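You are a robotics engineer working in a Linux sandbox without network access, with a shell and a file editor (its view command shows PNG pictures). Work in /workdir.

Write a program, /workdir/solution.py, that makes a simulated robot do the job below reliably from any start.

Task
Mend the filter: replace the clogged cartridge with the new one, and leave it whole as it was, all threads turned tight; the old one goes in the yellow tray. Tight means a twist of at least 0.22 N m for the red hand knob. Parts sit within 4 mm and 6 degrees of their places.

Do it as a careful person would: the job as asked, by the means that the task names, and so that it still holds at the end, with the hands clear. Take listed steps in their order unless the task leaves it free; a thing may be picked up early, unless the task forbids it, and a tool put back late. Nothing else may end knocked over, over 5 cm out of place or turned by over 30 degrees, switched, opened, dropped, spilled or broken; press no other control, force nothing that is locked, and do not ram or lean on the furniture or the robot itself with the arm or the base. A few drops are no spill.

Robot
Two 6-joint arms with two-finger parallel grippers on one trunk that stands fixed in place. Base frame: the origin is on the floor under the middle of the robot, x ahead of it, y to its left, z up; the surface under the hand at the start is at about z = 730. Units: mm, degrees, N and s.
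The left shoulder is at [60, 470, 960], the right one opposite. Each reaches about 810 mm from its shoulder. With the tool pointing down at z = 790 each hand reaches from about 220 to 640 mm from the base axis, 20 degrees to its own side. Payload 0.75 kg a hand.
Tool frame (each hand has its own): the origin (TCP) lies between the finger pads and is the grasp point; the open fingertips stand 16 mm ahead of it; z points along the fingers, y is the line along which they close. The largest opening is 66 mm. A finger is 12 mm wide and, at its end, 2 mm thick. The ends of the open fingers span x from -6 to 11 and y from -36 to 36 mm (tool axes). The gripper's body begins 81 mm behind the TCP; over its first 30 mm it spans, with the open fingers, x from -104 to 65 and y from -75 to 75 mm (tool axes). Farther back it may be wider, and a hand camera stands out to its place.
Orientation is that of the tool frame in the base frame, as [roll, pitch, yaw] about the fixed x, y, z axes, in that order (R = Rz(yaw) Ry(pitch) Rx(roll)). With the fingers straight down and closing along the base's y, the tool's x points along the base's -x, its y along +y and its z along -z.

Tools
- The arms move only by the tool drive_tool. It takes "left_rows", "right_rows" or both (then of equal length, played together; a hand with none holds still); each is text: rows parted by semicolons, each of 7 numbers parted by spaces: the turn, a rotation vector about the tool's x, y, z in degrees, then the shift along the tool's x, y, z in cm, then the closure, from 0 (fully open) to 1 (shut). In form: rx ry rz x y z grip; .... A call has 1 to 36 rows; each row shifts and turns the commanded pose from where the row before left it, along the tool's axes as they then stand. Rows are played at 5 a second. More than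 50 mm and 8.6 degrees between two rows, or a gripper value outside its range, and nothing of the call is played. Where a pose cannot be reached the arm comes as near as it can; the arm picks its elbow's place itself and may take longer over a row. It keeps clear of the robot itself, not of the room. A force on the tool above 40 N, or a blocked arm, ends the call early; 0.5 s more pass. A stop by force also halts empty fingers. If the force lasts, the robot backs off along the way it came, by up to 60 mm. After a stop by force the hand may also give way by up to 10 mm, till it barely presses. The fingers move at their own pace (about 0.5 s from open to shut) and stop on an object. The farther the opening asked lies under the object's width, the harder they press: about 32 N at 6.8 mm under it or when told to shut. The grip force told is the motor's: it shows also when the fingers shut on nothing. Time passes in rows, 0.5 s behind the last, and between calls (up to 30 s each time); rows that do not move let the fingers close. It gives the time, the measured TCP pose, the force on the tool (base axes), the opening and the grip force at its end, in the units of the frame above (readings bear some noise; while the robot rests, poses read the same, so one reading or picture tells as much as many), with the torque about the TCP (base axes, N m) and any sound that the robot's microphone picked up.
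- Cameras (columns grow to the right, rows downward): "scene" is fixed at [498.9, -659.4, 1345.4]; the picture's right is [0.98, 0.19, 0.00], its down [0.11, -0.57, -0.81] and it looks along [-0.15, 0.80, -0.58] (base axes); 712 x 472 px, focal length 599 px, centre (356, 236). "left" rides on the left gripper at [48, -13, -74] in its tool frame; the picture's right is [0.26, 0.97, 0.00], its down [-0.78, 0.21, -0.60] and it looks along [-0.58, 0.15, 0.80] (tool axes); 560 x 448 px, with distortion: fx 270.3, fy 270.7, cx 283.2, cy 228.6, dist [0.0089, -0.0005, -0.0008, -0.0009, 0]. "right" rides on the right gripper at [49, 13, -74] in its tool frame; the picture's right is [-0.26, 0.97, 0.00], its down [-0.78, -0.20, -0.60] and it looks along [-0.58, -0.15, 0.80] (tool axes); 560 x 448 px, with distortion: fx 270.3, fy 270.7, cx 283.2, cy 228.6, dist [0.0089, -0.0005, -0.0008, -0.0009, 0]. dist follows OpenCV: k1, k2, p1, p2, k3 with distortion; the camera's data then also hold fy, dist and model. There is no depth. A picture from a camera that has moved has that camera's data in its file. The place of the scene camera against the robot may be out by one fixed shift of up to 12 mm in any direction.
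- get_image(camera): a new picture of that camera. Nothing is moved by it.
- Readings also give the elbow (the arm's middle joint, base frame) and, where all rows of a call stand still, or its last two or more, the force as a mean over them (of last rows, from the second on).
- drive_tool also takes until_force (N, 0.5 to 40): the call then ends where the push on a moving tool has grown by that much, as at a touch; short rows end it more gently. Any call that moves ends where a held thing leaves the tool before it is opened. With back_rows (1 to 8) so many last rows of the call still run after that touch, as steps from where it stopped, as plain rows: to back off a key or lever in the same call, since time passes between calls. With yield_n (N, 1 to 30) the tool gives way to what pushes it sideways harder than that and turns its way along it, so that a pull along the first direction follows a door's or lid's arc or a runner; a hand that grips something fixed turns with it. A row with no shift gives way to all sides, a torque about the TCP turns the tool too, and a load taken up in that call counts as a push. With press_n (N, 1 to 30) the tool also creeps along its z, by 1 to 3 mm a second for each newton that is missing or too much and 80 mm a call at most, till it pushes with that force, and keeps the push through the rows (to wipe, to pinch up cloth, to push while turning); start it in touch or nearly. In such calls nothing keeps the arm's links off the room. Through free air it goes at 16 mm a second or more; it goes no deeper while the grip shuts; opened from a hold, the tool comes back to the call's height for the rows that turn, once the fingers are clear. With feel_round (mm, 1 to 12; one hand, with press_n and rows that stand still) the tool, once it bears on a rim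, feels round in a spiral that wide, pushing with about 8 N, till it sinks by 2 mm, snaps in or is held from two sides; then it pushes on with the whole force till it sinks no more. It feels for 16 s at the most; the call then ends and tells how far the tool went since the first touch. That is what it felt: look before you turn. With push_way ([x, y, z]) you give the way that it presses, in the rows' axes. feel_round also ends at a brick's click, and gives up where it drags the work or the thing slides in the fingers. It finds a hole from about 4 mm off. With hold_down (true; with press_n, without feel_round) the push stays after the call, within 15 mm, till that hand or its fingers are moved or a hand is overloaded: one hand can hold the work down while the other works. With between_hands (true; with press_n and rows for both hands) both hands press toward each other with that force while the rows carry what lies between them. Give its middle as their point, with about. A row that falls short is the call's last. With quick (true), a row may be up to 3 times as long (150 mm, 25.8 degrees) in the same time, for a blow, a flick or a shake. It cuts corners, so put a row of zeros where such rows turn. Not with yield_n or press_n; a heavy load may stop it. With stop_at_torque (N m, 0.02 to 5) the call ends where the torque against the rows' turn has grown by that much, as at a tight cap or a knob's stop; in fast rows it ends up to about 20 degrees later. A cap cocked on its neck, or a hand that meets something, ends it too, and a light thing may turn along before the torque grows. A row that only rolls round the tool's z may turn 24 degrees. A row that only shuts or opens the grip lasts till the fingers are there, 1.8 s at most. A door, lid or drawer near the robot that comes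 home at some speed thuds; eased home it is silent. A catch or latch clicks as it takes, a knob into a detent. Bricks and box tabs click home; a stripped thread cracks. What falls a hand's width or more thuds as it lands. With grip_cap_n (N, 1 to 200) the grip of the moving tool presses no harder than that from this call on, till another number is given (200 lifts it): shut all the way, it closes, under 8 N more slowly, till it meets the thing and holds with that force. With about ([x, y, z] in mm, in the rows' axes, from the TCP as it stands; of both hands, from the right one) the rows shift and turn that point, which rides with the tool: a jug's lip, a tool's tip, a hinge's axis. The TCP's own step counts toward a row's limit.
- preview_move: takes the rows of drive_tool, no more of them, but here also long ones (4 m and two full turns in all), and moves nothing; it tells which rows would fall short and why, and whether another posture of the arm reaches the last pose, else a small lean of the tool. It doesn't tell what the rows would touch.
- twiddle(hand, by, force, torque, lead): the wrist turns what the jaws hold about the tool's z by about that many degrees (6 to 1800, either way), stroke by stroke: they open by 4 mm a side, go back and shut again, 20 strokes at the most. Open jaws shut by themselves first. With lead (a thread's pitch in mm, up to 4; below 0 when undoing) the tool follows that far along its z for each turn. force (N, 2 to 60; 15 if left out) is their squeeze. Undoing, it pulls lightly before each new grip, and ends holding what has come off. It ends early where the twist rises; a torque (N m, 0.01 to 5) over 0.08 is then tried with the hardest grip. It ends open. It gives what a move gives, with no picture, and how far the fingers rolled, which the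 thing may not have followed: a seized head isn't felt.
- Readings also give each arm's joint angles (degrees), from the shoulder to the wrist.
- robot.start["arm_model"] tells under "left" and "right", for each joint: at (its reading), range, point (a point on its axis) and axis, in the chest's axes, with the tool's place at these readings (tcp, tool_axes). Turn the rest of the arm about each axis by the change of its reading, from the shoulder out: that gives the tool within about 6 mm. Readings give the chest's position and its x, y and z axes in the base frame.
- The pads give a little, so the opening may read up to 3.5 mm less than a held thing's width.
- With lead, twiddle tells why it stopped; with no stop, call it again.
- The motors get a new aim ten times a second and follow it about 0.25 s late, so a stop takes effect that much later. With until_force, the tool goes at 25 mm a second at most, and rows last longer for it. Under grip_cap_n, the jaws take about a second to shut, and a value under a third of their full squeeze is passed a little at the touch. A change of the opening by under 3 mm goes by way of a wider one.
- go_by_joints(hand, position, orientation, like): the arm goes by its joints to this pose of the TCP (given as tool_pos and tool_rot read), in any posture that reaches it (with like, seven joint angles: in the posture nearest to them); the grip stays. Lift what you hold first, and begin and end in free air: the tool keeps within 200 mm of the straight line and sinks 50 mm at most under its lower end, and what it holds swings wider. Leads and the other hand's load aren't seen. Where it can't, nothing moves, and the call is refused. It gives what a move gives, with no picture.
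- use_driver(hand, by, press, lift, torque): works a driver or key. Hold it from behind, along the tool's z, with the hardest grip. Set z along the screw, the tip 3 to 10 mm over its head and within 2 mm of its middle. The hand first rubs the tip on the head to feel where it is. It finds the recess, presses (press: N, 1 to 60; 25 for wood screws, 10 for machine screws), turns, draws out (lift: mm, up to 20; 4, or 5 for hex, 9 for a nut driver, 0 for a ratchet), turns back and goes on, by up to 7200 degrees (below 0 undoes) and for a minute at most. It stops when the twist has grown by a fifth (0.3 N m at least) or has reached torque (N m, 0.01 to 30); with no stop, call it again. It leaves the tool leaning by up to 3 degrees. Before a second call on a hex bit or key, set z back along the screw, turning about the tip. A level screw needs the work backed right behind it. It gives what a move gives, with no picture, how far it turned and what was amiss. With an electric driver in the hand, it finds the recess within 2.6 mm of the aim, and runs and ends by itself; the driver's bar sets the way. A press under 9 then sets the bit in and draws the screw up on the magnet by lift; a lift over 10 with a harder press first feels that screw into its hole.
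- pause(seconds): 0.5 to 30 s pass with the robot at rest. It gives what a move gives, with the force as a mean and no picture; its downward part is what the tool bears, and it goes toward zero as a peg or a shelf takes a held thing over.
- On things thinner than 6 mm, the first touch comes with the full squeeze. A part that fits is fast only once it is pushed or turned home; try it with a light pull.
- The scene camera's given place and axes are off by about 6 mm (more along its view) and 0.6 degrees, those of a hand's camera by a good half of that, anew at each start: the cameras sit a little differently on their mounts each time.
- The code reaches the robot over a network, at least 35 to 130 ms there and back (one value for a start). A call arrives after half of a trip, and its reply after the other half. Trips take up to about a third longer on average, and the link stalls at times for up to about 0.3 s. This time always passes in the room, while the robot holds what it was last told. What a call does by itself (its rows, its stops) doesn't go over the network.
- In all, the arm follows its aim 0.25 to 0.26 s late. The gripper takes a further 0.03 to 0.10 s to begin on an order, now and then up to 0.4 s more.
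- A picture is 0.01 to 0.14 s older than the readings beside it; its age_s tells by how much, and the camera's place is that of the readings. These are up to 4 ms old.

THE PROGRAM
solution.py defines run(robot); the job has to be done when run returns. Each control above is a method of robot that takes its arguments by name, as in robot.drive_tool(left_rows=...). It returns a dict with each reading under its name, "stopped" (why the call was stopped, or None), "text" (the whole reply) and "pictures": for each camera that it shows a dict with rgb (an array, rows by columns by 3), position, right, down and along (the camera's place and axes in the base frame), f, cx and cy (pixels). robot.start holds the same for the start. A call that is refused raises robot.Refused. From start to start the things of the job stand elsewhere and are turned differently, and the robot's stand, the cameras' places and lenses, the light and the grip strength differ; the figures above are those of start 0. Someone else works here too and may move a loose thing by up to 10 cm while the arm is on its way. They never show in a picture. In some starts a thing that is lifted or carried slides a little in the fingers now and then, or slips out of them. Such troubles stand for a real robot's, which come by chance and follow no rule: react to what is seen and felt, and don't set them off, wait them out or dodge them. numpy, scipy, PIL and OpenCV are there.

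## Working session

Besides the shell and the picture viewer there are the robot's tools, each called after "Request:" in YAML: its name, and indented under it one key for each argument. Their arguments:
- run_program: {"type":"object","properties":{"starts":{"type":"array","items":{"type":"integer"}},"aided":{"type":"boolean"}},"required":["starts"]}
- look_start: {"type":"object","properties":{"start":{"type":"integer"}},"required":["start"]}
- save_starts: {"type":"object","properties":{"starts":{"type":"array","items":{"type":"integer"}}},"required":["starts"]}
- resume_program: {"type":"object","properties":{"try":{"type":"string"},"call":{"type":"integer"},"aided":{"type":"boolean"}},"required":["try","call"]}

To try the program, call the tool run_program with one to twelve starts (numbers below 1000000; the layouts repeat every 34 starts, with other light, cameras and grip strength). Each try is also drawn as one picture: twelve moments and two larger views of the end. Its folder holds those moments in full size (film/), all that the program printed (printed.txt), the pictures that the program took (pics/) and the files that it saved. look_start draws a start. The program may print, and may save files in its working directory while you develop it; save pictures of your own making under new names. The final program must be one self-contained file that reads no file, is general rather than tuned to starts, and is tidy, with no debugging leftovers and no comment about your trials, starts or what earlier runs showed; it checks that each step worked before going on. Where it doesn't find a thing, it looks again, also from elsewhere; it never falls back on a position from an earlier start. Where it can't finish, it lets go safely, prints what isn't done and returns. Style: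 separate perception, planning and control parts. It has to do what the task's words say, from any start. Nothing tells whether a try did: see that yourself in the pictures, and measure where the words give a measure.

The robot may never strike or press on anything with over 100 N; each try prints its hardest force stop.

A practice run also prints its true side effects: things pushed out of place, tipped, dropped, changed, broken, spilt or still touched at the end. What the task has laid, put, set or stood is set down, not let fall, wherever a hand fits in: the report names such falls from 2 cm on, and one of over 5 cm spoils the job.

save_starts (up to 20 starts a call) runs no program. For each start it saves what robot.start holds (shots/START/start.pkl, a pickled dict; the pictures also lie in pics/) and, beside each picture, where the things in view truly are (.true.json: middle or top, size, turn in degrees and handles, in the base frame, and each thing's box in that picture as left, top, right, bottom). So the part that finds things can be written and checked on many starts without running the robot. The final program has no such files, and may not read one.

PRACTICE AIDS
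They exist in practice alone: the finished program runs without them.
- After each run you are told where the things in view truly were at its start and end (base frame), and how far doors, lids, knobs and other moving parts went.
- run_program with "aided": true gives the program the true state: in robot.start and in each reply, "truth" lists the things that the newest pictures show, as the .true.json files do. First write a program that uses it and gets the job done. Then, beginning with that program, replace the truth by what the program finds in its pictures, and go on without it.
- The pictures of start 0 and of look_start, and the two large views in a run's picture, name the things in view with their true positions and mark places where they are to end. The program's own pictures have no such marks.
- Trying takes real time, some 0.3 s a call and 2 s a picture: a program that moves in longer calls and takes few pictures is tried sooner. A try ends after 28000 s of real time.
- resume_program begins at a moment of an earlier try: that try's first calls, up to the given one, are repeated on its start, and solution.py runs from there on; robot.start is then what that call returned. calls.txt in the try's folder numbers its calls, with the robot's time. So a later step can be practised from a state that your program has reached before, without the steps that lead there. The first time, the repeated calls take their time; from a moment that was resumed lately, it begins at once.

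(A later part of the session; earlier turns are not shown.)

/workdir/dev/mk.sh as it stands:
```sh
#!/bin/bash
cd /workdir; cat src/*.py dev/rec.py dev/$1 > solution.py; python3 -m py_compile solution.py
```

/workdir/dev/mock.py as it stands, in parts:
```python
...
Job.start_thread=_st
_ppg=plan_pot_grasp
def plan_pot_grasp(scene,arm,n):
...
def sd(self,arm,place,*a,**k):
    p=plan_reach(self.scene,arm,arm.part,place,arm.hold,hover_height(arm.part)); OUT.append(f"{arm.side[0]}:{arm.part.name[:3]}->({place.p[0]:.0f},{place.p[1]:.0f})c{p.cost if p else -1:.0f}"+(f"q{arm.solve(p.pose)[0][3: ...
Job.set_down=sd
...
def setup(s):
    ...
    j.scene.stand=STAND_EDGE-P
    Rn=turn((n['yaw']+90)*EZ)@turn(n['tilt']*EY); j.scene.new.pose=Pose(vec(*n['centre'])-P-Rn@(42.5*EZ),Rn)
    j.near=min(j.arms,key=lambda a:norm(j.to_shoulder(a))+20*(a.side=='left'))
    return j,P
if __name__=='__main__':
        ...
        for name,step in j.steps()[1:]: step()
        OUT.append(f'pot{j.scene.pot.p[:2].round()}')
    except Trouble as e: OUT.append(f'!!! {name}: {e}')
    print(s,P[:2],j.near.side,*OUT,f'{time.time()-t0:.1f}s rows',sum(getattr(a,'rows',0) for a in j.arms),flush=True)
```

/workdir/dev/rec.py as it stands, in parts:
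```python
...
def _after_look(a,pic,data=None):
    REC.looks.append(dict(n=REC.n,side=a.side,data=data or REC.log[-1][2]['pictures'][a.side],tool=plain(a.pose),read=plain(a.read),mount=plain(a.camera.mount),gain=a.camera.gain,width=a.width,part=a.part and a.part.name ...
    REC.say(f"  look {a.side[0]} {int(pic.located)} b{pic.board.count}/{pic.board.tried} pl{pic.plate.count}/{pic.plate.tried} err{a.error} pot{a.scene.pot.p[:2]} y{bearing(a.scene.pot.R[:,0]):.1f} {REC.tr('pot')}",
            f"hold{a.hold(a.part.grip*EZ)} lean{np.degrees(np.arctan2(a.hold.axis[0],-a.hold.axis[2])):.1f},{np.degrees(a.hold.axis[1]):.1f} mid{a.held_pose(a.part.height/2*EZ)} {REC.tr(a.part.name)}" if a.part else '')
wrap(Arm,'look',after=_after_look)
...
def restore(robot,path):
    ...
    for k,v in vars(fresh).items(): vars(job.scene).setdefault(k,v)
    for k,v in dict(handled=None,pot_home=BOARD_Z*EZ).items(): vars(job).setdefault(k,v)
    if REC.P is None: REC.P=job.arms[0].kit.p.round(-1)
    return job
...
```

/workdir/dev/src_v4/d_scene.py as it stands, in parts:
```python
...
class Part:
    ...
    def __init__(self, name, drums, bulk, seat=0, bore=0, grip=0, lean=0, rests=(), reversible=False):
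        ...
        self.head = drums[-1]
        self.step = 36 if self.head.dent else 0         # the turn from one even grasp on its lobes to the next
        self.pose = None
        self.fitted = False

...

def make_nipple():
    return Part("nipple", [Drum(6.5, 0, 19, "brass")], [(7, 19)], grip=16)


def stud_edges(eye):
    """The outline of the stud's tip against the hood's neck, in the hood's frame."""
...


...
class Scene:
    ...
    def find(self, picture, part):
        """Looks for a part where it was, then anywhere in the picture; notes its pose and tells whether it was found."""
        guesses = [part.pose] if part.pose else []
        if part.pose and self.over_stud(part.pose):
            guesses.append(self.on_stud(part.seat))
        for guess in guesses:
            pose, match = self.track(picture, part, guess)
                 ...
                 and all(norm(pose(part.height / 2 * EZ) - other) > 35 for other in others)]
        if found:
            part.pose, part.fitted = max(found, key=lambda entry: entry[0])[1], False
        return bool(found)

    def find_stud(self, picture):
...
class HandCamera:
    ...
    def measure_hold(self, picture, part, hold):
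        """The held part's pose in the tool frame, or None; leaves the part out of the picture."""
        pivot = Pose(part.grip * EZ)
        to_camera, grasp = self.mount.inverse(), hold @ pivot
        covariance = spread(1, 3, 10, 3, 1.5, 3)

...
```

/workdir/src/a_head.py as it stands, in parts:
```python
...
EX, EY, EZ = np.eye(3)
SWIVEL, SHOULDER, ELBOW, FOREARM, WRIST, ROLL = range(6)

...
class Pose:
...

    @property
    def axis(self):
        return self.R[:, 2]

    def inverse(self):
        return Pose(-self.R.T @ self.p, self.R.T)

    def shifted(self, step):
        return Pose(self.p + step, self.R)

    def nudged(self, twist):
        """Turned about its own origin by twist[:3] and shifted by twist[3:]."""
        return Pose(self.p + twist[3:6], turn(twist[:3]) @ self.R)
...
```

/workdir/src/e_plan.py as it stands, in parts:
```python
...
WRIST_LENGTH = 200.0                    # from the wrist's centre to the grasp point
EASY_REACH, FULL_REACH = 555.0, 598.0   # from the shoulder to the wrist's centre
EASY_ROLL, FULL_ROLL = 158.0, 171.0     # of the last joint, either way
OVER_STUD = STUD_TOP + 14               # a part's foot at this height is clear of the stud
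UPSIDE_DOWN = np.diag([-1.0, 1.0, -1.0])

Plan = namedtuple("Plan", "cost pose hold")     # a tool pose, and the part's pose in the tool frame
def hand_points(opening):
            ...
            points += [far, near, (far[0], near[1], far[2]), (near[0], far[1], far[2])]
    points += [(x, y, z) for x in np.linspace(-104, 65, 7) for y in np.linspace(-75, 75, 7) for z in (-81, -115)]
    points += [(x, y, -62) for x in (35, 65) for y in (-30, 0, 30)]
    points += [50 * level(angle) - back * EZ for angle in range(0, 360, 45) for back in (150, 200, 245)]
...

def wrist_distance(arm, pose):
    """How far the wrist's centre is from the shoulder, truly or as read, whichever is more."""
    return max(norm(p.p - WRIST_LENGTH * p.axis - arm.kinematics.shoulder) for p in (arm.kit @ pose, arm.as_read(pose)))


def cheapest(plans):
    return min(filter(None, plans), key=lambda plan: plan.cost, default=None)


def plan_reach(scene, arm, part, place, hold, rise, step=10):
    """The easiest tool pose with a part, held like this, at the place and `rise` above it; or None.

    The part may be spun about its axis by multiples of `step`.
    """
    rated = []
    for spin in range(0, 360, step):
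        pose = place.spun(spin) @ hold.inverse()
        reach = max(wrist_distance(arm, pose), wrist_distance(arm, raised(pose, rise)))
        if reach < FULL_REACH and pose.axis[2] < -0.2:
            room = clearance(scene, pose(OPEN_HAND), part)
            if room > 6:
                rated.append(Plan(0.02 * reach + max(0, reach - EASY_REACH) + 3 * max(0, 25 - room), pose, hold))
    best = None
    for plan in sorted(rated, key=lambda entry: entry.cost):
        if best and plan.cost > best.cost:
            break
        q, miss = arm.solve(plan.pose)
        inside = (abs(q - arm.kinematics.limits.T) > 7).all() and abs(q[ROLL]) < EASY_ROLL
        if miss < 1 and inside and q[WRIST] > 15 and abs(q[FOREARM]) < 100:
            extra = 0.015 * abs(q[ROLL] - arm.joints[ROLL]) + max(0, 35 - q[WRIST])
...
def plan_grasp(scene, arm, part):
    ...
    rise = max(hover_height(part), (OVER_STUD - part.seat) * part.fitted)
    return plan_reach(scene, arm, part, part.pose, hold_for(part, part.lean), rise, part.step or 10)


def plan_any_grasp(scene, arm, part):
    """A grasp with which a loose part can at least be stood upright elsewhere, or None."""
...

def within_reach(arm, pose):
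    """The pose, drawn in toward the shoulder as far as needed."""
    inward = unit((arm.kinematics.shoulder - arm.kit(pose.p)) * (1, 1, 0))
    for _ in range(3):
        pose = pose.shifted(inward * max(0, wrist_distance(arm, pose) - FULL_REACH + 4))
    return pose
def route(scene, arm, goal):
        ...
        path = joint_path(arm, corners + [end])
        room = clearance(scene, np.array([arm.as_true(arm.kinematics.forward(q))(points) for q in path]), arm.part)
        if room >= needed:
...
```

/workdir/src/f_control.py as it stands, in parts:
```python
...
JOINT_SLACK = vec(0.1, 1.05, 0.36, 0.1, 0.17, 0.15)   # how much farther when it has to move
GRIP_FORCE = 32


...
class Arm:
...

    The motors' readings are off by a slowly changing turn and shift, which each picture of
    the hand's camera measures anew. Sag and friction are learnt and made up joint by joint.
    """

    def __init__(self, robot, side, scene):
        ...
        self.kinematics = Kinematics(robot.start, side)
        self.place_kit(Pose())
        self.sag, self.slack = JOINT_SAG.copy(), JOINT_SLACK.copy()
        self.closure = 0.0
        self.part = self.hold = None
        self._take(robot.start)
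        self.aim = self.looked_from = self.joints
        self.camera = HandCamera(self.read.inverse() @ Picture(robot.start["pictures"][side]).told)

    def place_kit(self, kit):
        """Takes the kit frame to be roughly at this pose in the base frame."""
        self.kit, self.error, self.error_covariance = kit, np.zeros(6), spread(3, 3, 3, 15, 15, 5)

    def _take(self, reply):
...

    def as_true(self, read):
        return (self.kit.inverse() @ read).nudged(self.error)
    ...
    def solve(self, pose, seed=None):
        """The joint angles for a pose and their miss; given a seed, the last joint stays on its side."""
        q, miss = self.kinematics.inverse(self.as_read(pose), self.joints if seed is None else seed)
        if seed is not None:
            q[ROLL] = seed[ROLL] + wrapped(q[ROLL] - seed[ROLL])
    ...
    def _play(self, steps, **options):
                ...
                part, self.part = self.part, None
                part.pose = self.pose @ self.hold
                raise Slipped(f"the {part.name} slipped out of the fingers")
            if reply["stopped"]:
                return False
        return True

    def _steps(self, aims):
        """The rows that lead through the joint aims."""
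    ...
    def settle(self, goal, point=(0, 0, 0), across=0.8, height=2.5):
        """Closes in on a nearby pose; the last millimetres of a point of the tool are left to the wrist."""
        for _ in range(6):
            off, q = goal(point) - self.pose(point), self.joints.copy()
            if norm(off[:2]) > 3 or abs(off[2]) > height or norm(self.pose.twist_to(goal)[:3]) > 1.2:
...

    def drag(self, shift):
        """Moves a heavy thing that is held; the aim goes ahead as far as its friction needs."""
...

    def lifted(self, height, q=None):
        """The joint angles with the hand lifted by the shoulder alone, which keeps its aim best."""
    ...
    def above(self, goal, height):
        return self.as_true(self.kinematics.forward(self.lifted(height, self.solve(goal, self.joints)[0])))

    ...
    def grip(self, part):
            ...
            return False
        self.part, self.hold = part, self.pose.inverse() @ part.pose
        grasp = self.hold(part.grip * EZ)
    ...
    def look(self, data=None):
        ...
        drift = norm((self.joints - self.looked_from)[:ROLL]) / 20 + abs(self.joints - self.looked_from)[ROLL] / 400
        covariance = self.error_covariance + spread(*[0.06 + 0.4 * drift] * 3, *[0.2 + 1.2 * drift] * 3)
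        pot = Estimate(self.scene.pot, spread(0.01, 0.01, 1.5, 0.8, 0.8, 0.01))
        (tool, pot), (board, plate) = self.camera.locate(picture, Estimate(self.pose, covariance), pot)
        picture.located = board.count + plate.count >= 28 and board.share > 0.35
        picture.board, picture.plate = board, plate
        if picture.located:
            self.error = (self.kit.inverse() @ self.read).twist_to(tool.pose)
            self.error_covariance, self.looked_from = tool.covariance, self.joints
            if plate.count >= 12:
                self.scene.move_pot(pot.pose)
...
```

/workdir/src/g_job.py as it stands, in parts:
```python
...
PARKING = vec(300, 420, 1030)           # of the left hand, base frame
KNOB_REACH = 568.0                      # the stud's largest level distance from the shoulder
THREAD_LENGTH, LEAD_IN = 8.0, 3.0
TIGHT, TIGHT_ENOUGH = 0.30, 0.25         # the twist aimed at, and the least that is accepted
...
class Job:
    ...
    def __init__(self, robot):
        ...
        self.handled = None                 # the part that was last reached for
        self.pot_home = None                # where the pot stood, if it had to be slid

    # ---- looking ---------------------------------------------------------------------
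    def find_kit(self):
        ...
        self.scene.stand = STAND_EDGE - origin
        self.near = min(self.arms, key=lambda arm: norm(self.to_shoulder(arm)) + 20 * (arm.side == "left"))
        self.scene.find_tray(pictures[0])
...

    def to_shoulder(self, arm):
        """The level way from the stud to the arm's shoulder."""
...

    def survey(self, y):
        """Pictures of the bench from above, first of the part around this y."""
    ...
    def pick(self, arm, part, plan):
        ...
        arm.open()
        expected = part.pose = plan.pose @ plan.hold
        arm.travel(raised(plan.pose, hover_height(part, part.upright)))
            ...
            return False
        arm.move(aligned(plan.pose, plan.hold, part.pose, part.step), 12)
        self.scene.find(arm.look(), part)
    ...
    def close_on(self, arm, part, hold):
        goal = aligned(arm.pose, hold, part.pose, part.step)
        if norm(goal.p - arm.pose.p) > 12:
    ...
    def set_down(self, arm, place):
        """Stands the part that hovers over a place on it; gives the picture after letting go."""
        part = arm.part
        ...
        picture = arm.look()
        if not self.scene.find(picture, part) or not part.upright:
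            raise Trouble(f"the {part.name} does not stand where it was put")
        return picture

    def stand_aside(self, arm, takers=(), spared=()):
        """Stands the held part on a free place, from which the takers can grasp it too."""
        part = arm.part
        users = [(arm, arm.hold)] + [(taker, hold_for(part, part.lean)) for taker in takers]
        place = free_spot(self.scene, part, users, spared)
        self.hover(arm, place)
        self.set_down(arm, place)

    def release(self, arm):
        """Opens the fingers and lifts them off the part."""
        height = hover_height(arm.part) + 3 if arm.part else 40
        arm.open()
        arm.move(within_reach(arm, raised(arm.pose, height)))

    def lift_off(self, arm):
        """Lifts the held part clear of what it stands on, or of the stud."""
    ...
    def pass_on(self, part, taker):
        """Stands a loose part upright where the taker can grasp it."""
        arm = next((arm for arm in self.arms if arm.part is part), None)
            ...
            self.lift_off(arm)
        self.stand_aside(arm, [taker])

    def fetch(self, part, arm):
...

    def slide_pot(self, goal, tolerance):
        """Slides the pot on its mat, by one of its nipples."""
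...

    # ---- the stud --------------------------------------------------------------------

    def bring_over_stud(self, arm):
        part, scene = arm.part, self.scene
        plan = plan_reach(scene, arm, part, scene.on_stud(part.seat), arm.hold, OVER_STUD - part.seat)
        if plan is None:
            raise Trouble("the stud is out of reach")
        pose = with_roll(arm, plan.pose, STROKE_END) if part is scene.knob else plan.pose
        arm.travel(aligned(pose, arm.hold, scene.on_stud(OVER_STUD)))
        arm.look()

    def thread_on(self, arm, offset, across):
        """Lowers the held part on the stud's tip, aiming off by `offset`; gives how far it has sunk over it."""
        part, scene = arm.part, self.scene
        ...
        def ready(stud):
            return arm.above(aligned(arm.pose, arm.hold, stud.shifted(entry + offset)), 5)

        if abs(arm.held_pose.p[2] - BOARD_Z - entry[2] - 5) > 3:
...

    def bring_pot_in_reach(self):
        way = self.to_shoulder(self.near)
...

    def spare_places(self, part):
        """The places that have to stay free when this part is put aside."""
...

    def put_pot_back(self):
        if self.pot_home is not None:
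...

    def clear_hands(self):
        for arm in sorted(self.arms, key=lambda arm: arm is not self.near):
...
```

View /tmp/m.png

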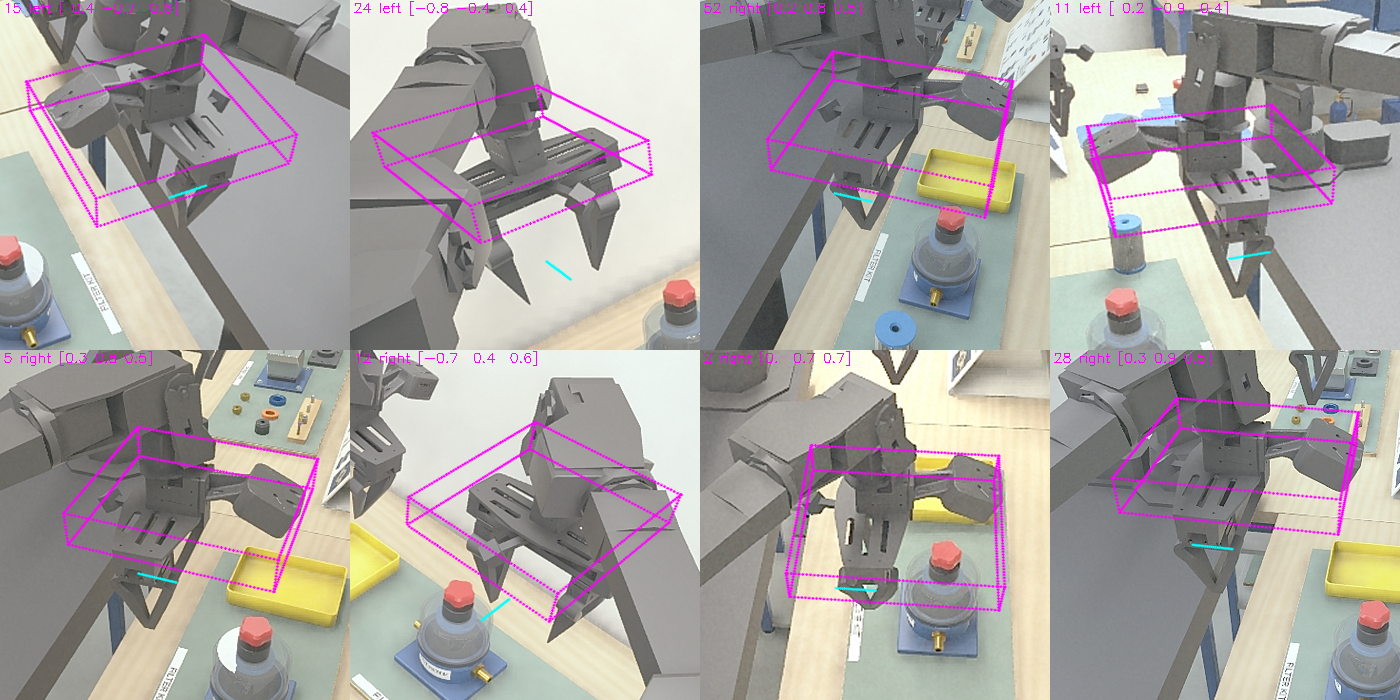

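```bash
cd /workdir; python3 - <<'EOF'
exec(open('/workdir/dev/ed.py').read())
# ---------- scene
f='src/d_scene.py'
cut(f,'def make_nipple','def stud_edges','')
sub(f,'''        self.step = 36 if self.head.dent else 0         # the turn from one even grasp on its lobes to the next
''','')
sub(f,'''    @property
    def middle(self):
        return self.pose(self.height / 2 * EZ)
''','''    @property
    def middle(self):
        return self.pose(self.height / 2 * EZ)

    @property
    def step(self):
        """The turn from one even grasp on its lobes to the next, or 0 where any grasp will do."""
        return 36 if self.head.dent and self.upright else 0

    def end_for_end(self, pose):
        return pose @ Pose(self.height * EZ, UPSIDE_DOWN)
''')
sub(f,'''        """Looks for a part where it was, then anywhere in the picture; notes its pose and tells whether it was found."""
''','''        """Looks for a part where it was, then anywhere in the picture; notes its pose and tells whether it was found.

        Of a toppled part with two like ends, the foot is taken to be the end nearer to where it fell from.
        """
''')
sub(f,'''        if part.pose and self.over_stud(part.pose):
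''','''        if part.fitted or (part.pose and self.over_stud(part.pose)):
''')
sub(f,'''        if found:
            part.pose, part.fitted = max(found, key=lambda entry: entry[0])[1], False
        return bool(found)
''','''        if not found:
            return False
        before = part.pose
        part.pose, part.fitted = max(found, key=lambda entry: entry[0])[1], False
        if part.reversible and not part.upright:
            top = before.axis if before and abs(before.axis[2]) < 0.5 else part.middle - (before or self.pot).p
            if top[:2] @ part.pose.axis[:2] < 0:
                part.pose = part.end_for_end(part.pose)
        return True
''')
sub(f,'''        pivot = Pose(part.grip * EZ)
''','''        pivot = Pose(hold.inverse().p * EZ)
''')
sub('src/a_head.py','''SWIVEL, SHOULDER''','''UPSIDE_DOWN = np.diag([-1.0, 1.0, -1.0])
SWIVEL, SHOULDER''')
# ---------- planning
f='src/e_plan.py'
sub(f,'''UPSIDE_DOWN = np.diag([-1.0, 1.0, -1.0])
''','')
sub(f,'555.0, 598.0','555.0, 602.0')
sub(f,'''    points += [(x, y, z) for x in np.linspace(-104, 65, 7) for y in np.linspace(-75, 75, 7) for z in (-81, -115)]
''','''    points += [(x, y, z) for x in (-27, 2, 32) for y in np.linspace(-75, 75, 7) for z in (-81, -105)]
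    points += [(x, y, z) for x in np.linspace(-104, 65, 8) for y in (-28, 0, 28) for z in (-75, -130)]
''')
cut(f,'def wrist_distance','def cheapest','''def wrist_distance(arm, pose):
    """How far the wrist's centre is from the shoulder."""
    return norm(arm.in_base(pose)(-WRIST_LENGTH * EZ) - arm.kinematics.shoulder)


def to_shoulder(arm, point):
    """The level way from a point to the arm's shoulder."""
    return (arm.kinematics.shoulder - arm.kit(point)) * (1, 1, 0)


def slanted(scene, arm, part, place, pivot):
    """The place as the hand has to treat it.

    The knob is turned with the hand upright. On the stud that can be just out of reach, and the
    hand leans outward by a few degrees, about the point at height `pivot` on the knob's axis.
    """
    if part is not scene.knob or not scene.over_stud(place):
        return place
    highest = Pose(scene.on_stud(part.seat + part.grip + hover_height(part)).p, UPSIDE_DOWN)
    lean = np.clip(np.degrees((wrist_distance(arm, highest) - FULL_REACH + 1.5) / WRIST_LENGTH), 0, 8)
    tip = turn(lean * np.cross(EZ, unit(to_shoulder(arm, place.p))))
    return Pose(place(pivot * EZ), tip @ place.R) @ Pose(-pivot * EZ)


def grasp_place(scene, arm, part):
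    return slanted(scene, arm, part, part.pose, part.grip)


''')
sub(f,'''                rated.append(Plan(0.02 * reach + max(0, reach - EASY_REACH) + 3 * max(0, 25 - room), pose, hold))
''','''                level_view = max(0, 0.6 + pose.R[2] @ arm.camera.mount.axis)
                cost = 0.02 * reach + max(0, reach - EASY_REACH) + 3 * max(0, 25 - room) + 40 * level_view
                rated.append(Plan(cost, pose, hold))
''')
sub(f,'plan_reach(scene, arm, part, part.pose, hold_for(part, part.lean), rise, part.step or 10)','plan_reach(scene, arm, part, grasp_place(scene, arm, part), hold_for(part, part.lean), rise, part.step or 10)')
cut(f,'def plan_any_grasp','def within_reach','''def can_stand(hold):
    """Whether a part that is held like this can be stood on its foot."""
    return hold.axis[2] < -0.3


def plan_any_grasp(scene, arm, part):
    """A grasp with which a loose part can be stood upright elsewhere, or at least laid better; or None."""
    place = part.pose
    if part.upright:
        holds = [(hold_for(part, lean), part.lean - lean) for lean in (part.lean, -25, -40)]
    else:
        across = unit(np.cross(EZ, place.axis) + 1e-3 * EY)
        place = Pose(place.p, np.column_stack([np.cross(across, place.axis), across, place.axis]))
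        leans = [sign * lean for sign in (-1, 1) for lean in (30, 40, 50, 55, 60, 70)]
        holds = [(hold_for(part, lean), abs(abs(lean) - 45)) for lean in leans]
        if part.reversible:
            holds += [(part.end_for_end(hold), extra + 100) for hold, extra in holds]
        else:
            holds += [(hold_for(part, lean), 100) for lean in (-140, -130, 130, 140)]
            holds += [(hold.shifted(back * EZ), extra + back) for hold, extra in holds for back in (6, 12)]
    plans = [(plan_reach(scene, arm, part, place, hold, hover_height(part, part.upright), part.step or 10), extra)
             for hold, extra in holds]
    return cheapest(plan._replace(cost=plan.cost + extra) for plan, extra in plans if plan)


def resting_poses(part, spot, tilt):
    """The ways in which a part can rest with this tilt and its middle over a spot."""
    for heading in range(0, 360, 30) if tilt else [0]:
        R = turn(heading * EZ) @ turn(tilt * EY)
        yield Pose(spot + dict(part.rests)[tilt] * EZ - R[:, 2] * (1, 1, 0) * part.height / 2, R)


def free_spot(scene, part, users, spared=(), tilt=0):
    """The best free place for a part.

    users: the arms that have to reach it, each with its hold. spared: other parts, each with a place kept for it.
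    """
    radius = np.hypot(part.radius, part.height / 2) + 20 if tilt else part.radius
    spots = np.column_stack([grid((140, 10), (400, 10)) - (40, 0), np.zeros(29 * 81)])
    on_bench = (spots[:, 0] > BENCH_EDGE_X + radius + 10) & (abs(spots[:, 1]) < BENCH_END - radius)
    spots = spots[on_board(spots, radius if tilt else min(radius, 30) + 4) | (~on_board(spots, -radius - 8) & on_bench)]
    spots[:, 2] = np.where(on_board(spots), BOARD_Z, BENCH_Z)
    room = [norm(np.maximum(abs(pose.inverse()(spots)[:, :2]) - half, 0))
            for pose, half in ((scene.pot, (PLATE[0], NIPPLE_END)), (scene.tray, TRAY[:2]))]
    for other in scene.parts:
        if other is not part and other.pose is not None and not other.fitted:
            room.append(norm(spots[:, :2] - other.middle[:2]) - (other.radius if other.upright else other.height / 1.7) - 10)
    room += [norm(spots - place.p) - other.radius - 10 for other, place in spared]
    room = np.min(room, axis=0) - radius
    distance = np.array([norm(to_shoulder(arm, spots)) for arm, _ in users])
    cost = 2 * np.maximum(0, 30 - room) + 0.05 * norm(spots - scene.pot.p) + 60 * ~on_board(spots)
    cost += 0.5 * np.maximum(0, distance.max(0) - 540) + np.maximum(0, 330 - distance.min(0))
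    best = None
    for k in [k for k in np.argsort(cost) if room[k] > 6 and distance[:, k].max() < 640][:40 if tilt else 150]:
        if best and cost[k] > best.cost - 11:
            break
        for place in resting_poses(part, spots[k], tilt):
            plans = [plan_reach(scene, arm, part, place, hold, hover_height(part, not tilt), 90 if tilt else 20)
                     for arm, hold in users]
            if all(plans):
                best = cheapest([best, Plan(cost[k] + max(plan.cost for plan in plans), place, None)])
    if best is None:
        raise Trouble(f"there is no free place for the {part.name}")
    return best.pose


''')
sub(f,'inward = unit((arm.kinematics.shoulder - arm.kit(pose.p)) * (1, 1, 0))','inward = unit(to_shoulder(arm, pose.p))')
sub(f,'FULL_REACH + 4))','FULL_REACH + 1))')
sub(f,'arm.as_true(arm.kinematics.forward(q))','arm.pose_at(q)')
# ---------- control
f='src/f_control.py'
sub(f,'''    The motors' readings are off by a slowly changing turn and shift, which each picture of
    the hand's camera measures anew. Sag and friction are learnt and made up joint by joint.
''','''    Each joint's reading is off by a fixed angle, and the hand beyond that by a slowly changing
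    turn and shift; every picture of the hand's camera refines both. Sag and friction are
    learnt and made up joint by joint.
''')
sub(f,'''        self.place_kit(Pose())
        self.sag,''','''        self.sag,''')
sub(f,'''        self._take(robot.start)
''','''        self._take(robot.start)
        self.place_kit(Pose())
''')
sub(f,'''        self.kit, self.error, self.error_covariance = kit, np.zeros(6), spread(3, 3, 3, 15, 15, 5)
''','''        shifts = self.kinematics.velocities(self.joints)[1][3:] / TOOL_DOUBT
        self.kit, self.offsets, self.error = kit, np.zeros(6), np.zeros(6)
        self.covariance = block_diag(np.linalg.inv(np.linalg.inv(JOINT_DOUBT) + shifts.T @ shifts), KIT_DOUBT)
''')
sub(f,'''GRIP_FORCE = 32
''','''JOINT_DOUBT, TOOL_DOUBT = spread(1.5, 2, 3, 3.5, 3.5, 3.5), 6.0
KIT_DOUBT = spread(0.4, 0.4, 0.4, 15, 15, 2)
GRIP_FORCE = 32
''')
cut(f,'    def as_true','    @property\n    def held_pose','''    def pose_at(self, q):
        """The tool's true pose in the kit frame at these readings."""
        return (self.kit.inverse() @ self.kinematics.forward(q + self.offsets)).nudged(self.error)

    def in_base(self, pose):
        return self.kit @ pose.nudged(-self.error)

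    @property
    def pose(self):
        return self.pose_at(self.joints)

''')
sub(f,'''        q, miss = self.kinematics.inverse(self.as_read(pose), self.joints if seed is None else seed)
''','''        q, miss = self.kinematics.inverse(self.in_base(pose), (self.joints if seed is None else seed) + self.offsets)
        q -= self.offsets
''')
sub(f,'''                part.pose = self.pose @ self.hold
''','''                part.pose = part.pose if part.fitted else self.pose @ self.hold
''')
cut(f,'    def drag(','    def lifted(','')
sub(f,'self.as_true(self.kinematics.forward(self.lifted(height, self.solve(goal, self.joints)[0])))','self.pose_at(self.lifted(height, self.solve(goal, self.joints)[0]))')
cut(f,'        self.part, self.hold = part, self.pose.inverse()','        return True\n\n    def look','''        hold = self.pose.inverse() @ part.pose
        pivot = hold.inverse().p * EZ
        centred = Pose(hold(pivot) * (1, 0, 1), turn_onto(hold.axis, unit(hold.axis * (1, 0, 1))) @ hold.R)
        self.part, self.hold = part, centred @ Pose(-pivot)
''')
cut(f,'        covariance = self.error_covariance','        picture.located =','''        covariance = self.covariance + spread(*[0] * 6, *[0.06 + 0.3 * drift] * 3, *[0.2 + 1.0 * drift] * 3)
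        effect = np.hstack([self.kinematics.velocities(self.joints + self.offsets)[1], np.eye(6)])
        prior = Estimate(self.pose, effect @ covariance @ effect.T)
        pot = Estimate(self.scene.pot, spread(0.01, 0.01, 1.5, 0.8, 0.8, 0.01))
        (tool, pot), (board, plate) = self.camera.locate(picture, prior, pot)
''')
sub(f,'''            self.error = (self.kit.inverse() @ self.read).twist_to(tool.pose)
            self.error_covariance, self.looked_from = tool.covariance, self.joints
''','''            gain = covariance @ effect.T @ np.linalg.inv(prior.covariance)
            self.offsets = self.offsets + gain[:6] @ prior.pose.twist_to(tool.pose)
            self.error = self.error + self.pose.twist_to(tool.pose)
            self.covariance = covariance - gain @ (prior.covariance - tool.covariance) @ gain.T
            self.looked_from = self.joints
''')
# ---------- job
f='src/g_job.py'
sub(f,'''KNOB_REACH = 568.0                      # the stud's largest level distance from the shoulder
''','')
sub(f,'''        self.pot_home = None                # where the pot stood, if it had to be slid
''','')
sub(f,'norm(self.to_shoulder(arm))','norm(to_shoulder(arm, self.scene.pot.p))')
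cut(f,'    def to_shoulder','    def survey','')
sub(f,'expected = part.pose = plan.pose @ plan.hold','expected = part.pose')
sub(f,'arm.move(aligned(plan.pose, plan.hold, part.pose, part.step), 12)','arm.move(aligned(plan.pose, plan.hold, grasp_place(self.scene, arm, part), part.step), 12)')
sub(f,'goal = aligned(arm.pose, hold, part.pose, part.step)','goal = aligned(arm.pose, hold, grasp_place(self.scene, arm, part), part.step)')
sub(f,'''        """Stands the part that hovers over a place on it;''','''        """Puts the part that hovers over a place down on it;''')
sub(f,'''        if not self.scene.find(picture, part) or not part.upright:
''','''        if not self.scene.find(picture, part) or (place.axis[2] > 0.9 and not part.upright):
''')
cut(f,'    def stand_aside','    def release','''    def stand_aside(self, arm, takers=(), spared=()):
        """Stands the held part on a free place, from which the takers can grasp it too."""
        part = arm.part
        users = [(arm, arm.hold)] + [(taker, hold_for(part, part.lean)) for taker in takers]
        place = free_spot(self.scene, part, users, spared)
        self.hover(arm, place)
        self.set_down(arm, place)

    def lay_aside(self, arm):
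        """Lays the held part on its side so that it can be grasped from its top."""
        place = free_spot(self.scene, arm.part, [(arm, arm.hold), (arm, hold_for(arm.part, 55).shifted(8 * EZ))], tilt=90)
        self.hover(arm, place)
        self.set_down(arm, place)

''')
sub(f,'''        """Stands a loose part upright where the taker can grasp it."""''','''        """Takes a loose part one step toward standing upright where the taker can grasp it."""''')
sub(f,'''        self.stand_aside(arm, [taker])
''','''        if can_stand(arm.hold):
            self.stand_aside(arm, [taker])
        else:
            self.lay_aside(arm)
''')
sub(f,'''        for _ in range(6):
            if arm.part is part''','''        for _ in range(8):
            if arm.part is part''')
cut(f,'    def slide_pot','    # ---- the stud','')
cut(f,'    def bring_over_stud','    def thread_on','''    def bring_over_stud(self, arm):
        part, scene = arm.part, self.scene
        over = slanted(scene, arm, part, scene.on_stud(OVER_STUD), part.bore)
        plan = plan_reach(scene, arm, part, Pose(scene.on_stud(part.seat).p, over.R), arm.hold, OVER_STUD - part.seat)
        if plan is None:
            raise Trouble("the stud is out of reach")
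        pose = with_roll(arm, plan.pose, STROKE_END) if part is scene.knob else plan.pose
        arm.travel(aligned(pose, arm.hold, over))
        arm.look()

''')
sub(f,'''            return arm.above(aligned(arm.pose, arm.hold, stud.shifted(entry + offset)), 5)
''','''            place = slanted(scene, arm, part, stud.shifted(entry + offset), part.bore)
            return arm.above(aligned(arm.pose, arm.hold, place), 5)
''')
cut(f,'    def bring_pot_in_reach','    def spare_places','')
cut(f,'    def put_pot_back','    def clear_hands','')
sub(f,'''            ("bring the pot in reach", self.bring_pot_in_reach),
''','')
sub(f,'''            ("put the pot back", self.put_pot_back),
''','')
sub(f,'if arm.part in self.scene.parts and not arm.part.fitted:','if arm.part and not arm.part.fitted:')
sub(f,'lay_down','lower_and_let_go',0)
# ---------- dev
f='dev/rec.py'
sub(f,"err{a.error}","dq{a.offsets} err{a.error}")
sub(f,"hold{a.hold(a.part.grip*EZ)}","hold{a.hold(a.hold.inverse().p*EZ)}")
sub(f,"    for k,v in dict(handled=None,pot_home=BOARD_Z*EZ).items(): vars(job).setdefault(k,v)\n","")
f='dev/mock.py'
cut(f,'_ppg=plan_pot_grasp','OUT=[]','')
sub(f,'norm(j.to_shoulder(a))','norm(to_shoulder(a,0*EZ))')
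sub(f,"Rn=turn((n['yaw']+90)*EZ)@turn(n['tilt']*EY); ","Rn=turn((n['yaw']+90)*EZ)@turn(n['tilt']*EY)\n    if n['tilt'] and Rn[:2,2]@(vec(*n['centre'])-P)[:2]<0: Rn=Rn@UPSIDE_DOWN\n    ")
sub(f,'''{place.p[1]:.0f})c''','''{place.p[1]:.0f}){'' if place.axis[2]>.9 else 'lying%.0f'%bearing(place.axis)}c''')
sub(f,"        OUT.append(f'pot{j.scene.pot.p[:2].round()}')\n","")
EOF
time python3 dev/mock.py 0 9 8 1 4 7 10 27 | cut -c1-520
```

```text
0 [ 470. -100.] right r^kno c70 r:kno->(-70,-260)c58 r^hoo c58 r:hoo->(-50,-150)c8 r^old c46 r:old->(-90,110)c11 l^old c12 l:old->(0,245)c10 r^new c10 r^hoo c8 r^kno c58 3.6s rows 818
9 [420.   0.] right r^kno c95 r:kno->(-10,-280)c64 r^hoo c96 r:hoo->(30,-150)c9 r^old c83 r:old->(-90,0)c11 l^old c13 l:old->(0,245)c8 r^new c8 r^hoo c9 r^kno c59 2.0s rows 837
8 [470.  50.] left l^kno c95 l:kno->(30,120)c64 l^hoo c91 l:hoo->(-80,120)c8 l^old c79 l:old->(0,245)c8 r^new c156 lean125 yz0.00 q[-38.  28. 119.] r:new->(-77,-149)lying-30c34q[-42.  58.  65.] r^new c58 lean-50 yz0.17 q[ 38.  81. -40.] r:new->(-90,-50)c31q[ -80.   35. -113.] l^new c12 l^hoo c8 l^kno c69 4.1s rows 957
1 [ 470. -100.] right r^kno c70 r:kno->(-90,-220)c58 r^hoo c59 r:hoo->(0,-150)c9 r^old c46 r:old->(-90,110)c11 l^old c12 l:old->(0,245)c10 r^new c177 lean-120 yz0.00 q[-27.  37. -52.] !!! fit the new cartridge: there is no free place for the new cartridge 4.1s rows 507
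4 [420. -50.] right r^kno c71 r:kno->(-50,-250)c58 r^hoo c58 r:hoo->(0,-150)c8 r^old c46 r:old->(-90,110)c22 l^old c10 l:old->(0,245)c9 r^new c181 lean-120 yz0.00 q[-36.  29. -64.] !!! fit the new cartridge: there is no free place for the new cartridge 4.8s rows 473
7 [420.  50.] left l^kno c71 l:kno->(50,120)c61 l^hoo c57 l:hoo->(-80,120)c8 l^old c46 l:old->(0,245)c8 r^new c181 lean125 yz-0.17 q[-31.  36. 112.] r:new->(-57,-149)lying-30c34q[-43.  58.  61.] r^new c40 lean-50 yz0.00 q[ 34.  85. -49.] r:new->(-90,-110)c29q[ 84.  41. 128.] l^new c22 l^hoo c8 l^kno c62 4.2s rows 916
10 [420. 100.] left l^kno c47 l:kno->(50,120)c61 l^hoo c56 l:hoo->(-80,120)c7 l^old c46 l:old->(0,245)c8 r^new c157 lean125 yz0.00 q[-42.  27. 115.] r:new->(-57,-149)lying-30c35q[-39.  65.  65.] r^new c58 lean-50 yz0.17 q[ 40.  78. -44.] r:new->(-90,-120)c30q[ 82.  39. 122.] l^new c11 l^hoo c7 l^kno c61 4.0s rows 912
27 [420.  50.] left l^kno c71 l:kno->(50,120)c61 l^hoo c58 l:hoo->(-80,120)c8 l^old c46 l:old->(0,245)c8 r^new c38 lean-50 yz0.00 q[ 52.  55. -50.] r:new->(-90,-110)c29q[ 84.  41. 128.] l^new c22 l^hoo c8 l^kno c62 2.4s rows 790
real	0m29.648s
user	0m29.691s
sys	0m0.104s
```

```bash
cd /workdir; python3 - <<'EOF'
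exec(open('/workdir/dev/ed.py').read())
f='src/e_plan.py'
sub(f,'''                level_view = max(0, 0.6 + pose.R[2] @ arm.camera.mount.axis)
                cost = 0.02 * reach + max(0, reach - EASY_REACH) + 3 * max(0, 25 - room) + 40 * level_view
''','''                flat_view, askew = max(0, 0.6 + pose.R[2] @ arm.camera.mount.axis), abs(pose.R[2, 1])
                cost = 0.02 * reach + max(0, reach - EASY_REACH) + 3 * max(0, 25 - room) + 40 * flat_view + 100 * askew
''')
f='src/g_job.py'
sub(f,'''    def spare_places(''','''    def stand_up_new(self):
        """Stands a toppled new cartridge up while the mat is still clear, if it can be reached now."""
        new = self.scene.new
        for _ in range(5):
            if any(arm.part is new or (not new.upright and plan_any_grasp(self.scene, arm, new)) for arm in self.arms):
                self.pass_on(new, self.near)

    def spare_places(''')
sub(f,'''            ("take off the knob"''','''            ("stand up the new cartridge", self.stand_up_new),
            ("take off the knob"''')
EOF
time (python3 dev/mock.py 8 1 4 > /tmp/a.txt & python3 dev/mock.py 7 10 27 9 > /tmp/b.txt; wait); cat /tmp/a.txt /tmp/b.txt | cut -c1-520
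```

```text
8 [470.  50.] left r^new c156 lean125 yz0.00 q[-38.  28. 119.] r:new->(-77,-149)lying-30c34q[-42.  58.  65.] r^new c60 lean-55 yz0.00 q[ 30.  87. -52.] r:new->(-90,-50)c34q[ -91.   38. -124.] l^kno c96 l:kno->(30,120)c65 l^hoo c91 l:hoo->(-80,120)c8 l^old c79 l:old->(0,245)c8 l^new c12 l^hoo c8 l^kno c69 4.1s rows 940
1 [ 470. -100.] right r^new c180 lean-120 yz0.00 q[-27.  37. -52.] r:new->(-77,-149)lying-30c54q[ -52.   38. -118.] r^new c39 lean-50 yz0.00 q[ 26.  87. -34.] r:new->(-90,-120)c27q[-100.   40. -146.] r^kno c70 r:kno->(-80,-220)c58 r^hoo c58 r:hoo->(30,-150)c9 r^old c47 r:old->(-90,110)c11 l^old c12 l:old->(0,245)c10 r^new c8 r^hoo c9 r^kno c58 11.6s rows 1034
4 [420. -50.] right r^new c157 lean125 yz0.00 q[-51.  26. 101.] r:new->(-67,-149)lying-30c32q[-53.  46.  51.] r^new c39 lean-50 yz0.00 q[ 30.  80. -37.] r:new->(-20,-130)c28q[ -92.   40. -138.] r^kno c71 r:kno->(-90,-190)c58 r^hoo c56 r:hoo->(60,-220)c9 r^old c47 r:old->(-90,110)c22 l^old c10 l:old->(0,245)c9 r^new c8 r^hoo c9 r^kno c58 10.6s rows 1038
7 [420.  50.] left r^new c199 lean125 yz-0.17 q[-31.  36. 112.] r:new->(-57,-149)lying-30c34q[-43.  58.  61.] r^new c40 lean-50 yz0.00 q[ 34.  85. -49.] r:new->(-90,-120)c29q[ 98.  35. 134.] l^kno c71 l:kno->(50,120)c61 l^hoo c57 l:hoo->(-80,120)c8 l^old c46 l:old->(0,245)c8 l^new c31 l^hoo c8 l^kno c62 3.9s rows 907
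10 [420. 100.] left r^new c157 lean125 yz0.00 q[-42.  27. 115.] r:new->(-57,-149)lying-30c35q[-39.  65.  65.] r^new c62 lean-55 yz0.00 q[ 32.  84. -57.] r:new->(-90,-120)c33q[ 90.  43. 131.] l^kno c47 l:kno->(50,120)c61 l^hoo c56 l:hoo->(-80,120)c7 l^old c46 l:old->(0,245)c8 l^new c11 l^hoo c7 l^kno c61 4.5s rows 890
27 [420.  50.] left r^new c38 lean-50 yz0.00 q[ 52.  55. -50.] r:new->(-90,-120)c29q[ 98.  35. 134.] l^kno c71 l:kno->(50,120)c61 l^hoo c58 l:hoo->(-80,120)c8 l^old c46 l:old->(0,245)c8 l^new c31 l^hoo c8 l^kno c62 2.1s rows 779
9 [420.   0.] right r^kno c98 r:kno->(-20,-250)c65 r^hoo c96 r:hoo->(30,-150)c10 r^old c83 r:old->(-90,0)c11 l^old c13 l:old->(0,245)c8 r^new c8 r^hoo c9 r^kno c59 3.2s rows 831
real	0m26.870s
user	0m40.600s
sys	0m0.143s
```

```bash
cd /workdir; dev/mk.sh e4.py; python3 - <<'EOF'
exec(open('/workdir/dev/lib.py').read())
import json
for s in (0,4,9,33,8,12,17,30):
    st=pickle.load(open(f'/workdir/shots/{s}/start.pkl','rb')); T={}
    for c in ('scene','left','right'):
        for t in json.load(open(f'/workdir/shots/{s}/pics/000_{c}.true.json'))['things']:
            if 'centre' in t: T[t['name']]=t
    P=vec(*T['filter kit board']['centre'][:2],0)+(10,0,0)
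    class R: start=st
    j=Job(R); j.search=lambda p: print('  search'); j.find_kit()
    print(s,(j.arms[0].kit.p-P).round(1),*[f"{a.offsets.round(1)} {a.error.round(1)}" for a in j.arms], j.scene.new.pose and j.scene.new.pose.axis.round(1))
EOF
```

```text
0 [-1.1  0.9  0. ] [ 1.2  0.5 -0.3 -3.8  1.1  0.8] [ 0.1  0.  -0.   1.3  1.1 -0.7] [ 0.6  0.3 -0.1 -1.5  0.6  1.9] [-0.  -0.   0.  -1.3 -1.1 -0.2] [ 0. -0.  1.]
4 [ 1.4 -2.5  0. ] [ 0.3  0.5  0.2 -0.4  0.4  0.3] [ 0.  -0.   0.   2.2  0.6 -0.5] [ 0.3 -0.9  1.4 -0.3 -2.   1.1] [ 0.1 -0.1  0.  -2.2 -0.6 -0.4] [ 1.  -0.1 -0. ]
9 [ 2.8 -0.3  0. ] [-1.1 -1.8  2.2  3.9 -4.1  0.7] [-0.2 -0.  -0.1 -6.6 -1.4 -1. ] [ 1.7 -0.   0.7 -3.5 -0.6  3.5] [ 0.  -0.1  0.   6.6  1.4 -0.9] [ 0. -0.  1.]
  search
33 [0.6 1.8 0. ] [ 1.5 -0.7  0.7 -2.8 -1.   1.8] [ 0.2 -0.   0.1  0.8 -1.5 -0.4] [ 0.2 -0.5  1.1  0.1 -1.6  2.2] [ 0.1 -0.   0.  -0.8  1.5 -0.6] None
8 [-1.4  0.4  0. ] [ 0.4 -0.7  1.5 -0.7 -2.2 -1.6] [-0.1 -0.1 -0.  -4.3 -0.7 -0.6] [ 2.1  0.5 -0.4 -5.6  0.8  0.1] [-0.2 -0.   0.   4.3  0.7 -1.1] [ 1. -0. -0.]
  search
12 [-4.9 -0.4  0. ] [ 1.7  1.5 -1.7 -4.3  3.2 -2.7] [ 0.2 -0.  -0.2  2.9  3.4 -0.7] [-0.9  0.5 -0.5  1.7  2.  -0.1] [-0.   0.1 -0.  -2.9 -3.4 -0.2] None
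17 [-4.3  1.4  0. ] [ 0.3  1.  -1.2 -0.1  3.  -6.4] [ 0.1 -0.  -0.1  2.4  5.1 -0. ] [-1.1  0.4 -0.5  3.   1.6  0.1] [-0.   0.1 -0.  -2.4 -5.1 -0.2] [ 0. -0.  1.]
30 [3.2 3.7 0. ] [ 0.1 -0.5  1.8 -0.4 -2.1  1.5] [-0.1 -0.1  0.  -1.9  3.  -1. ] [-2.1 -0.3  0.1  6.3 -0.6  3.1] [-0.1  0.3  0.1  1.9 -3.  -1.1] [-0. -0.  1.]
```

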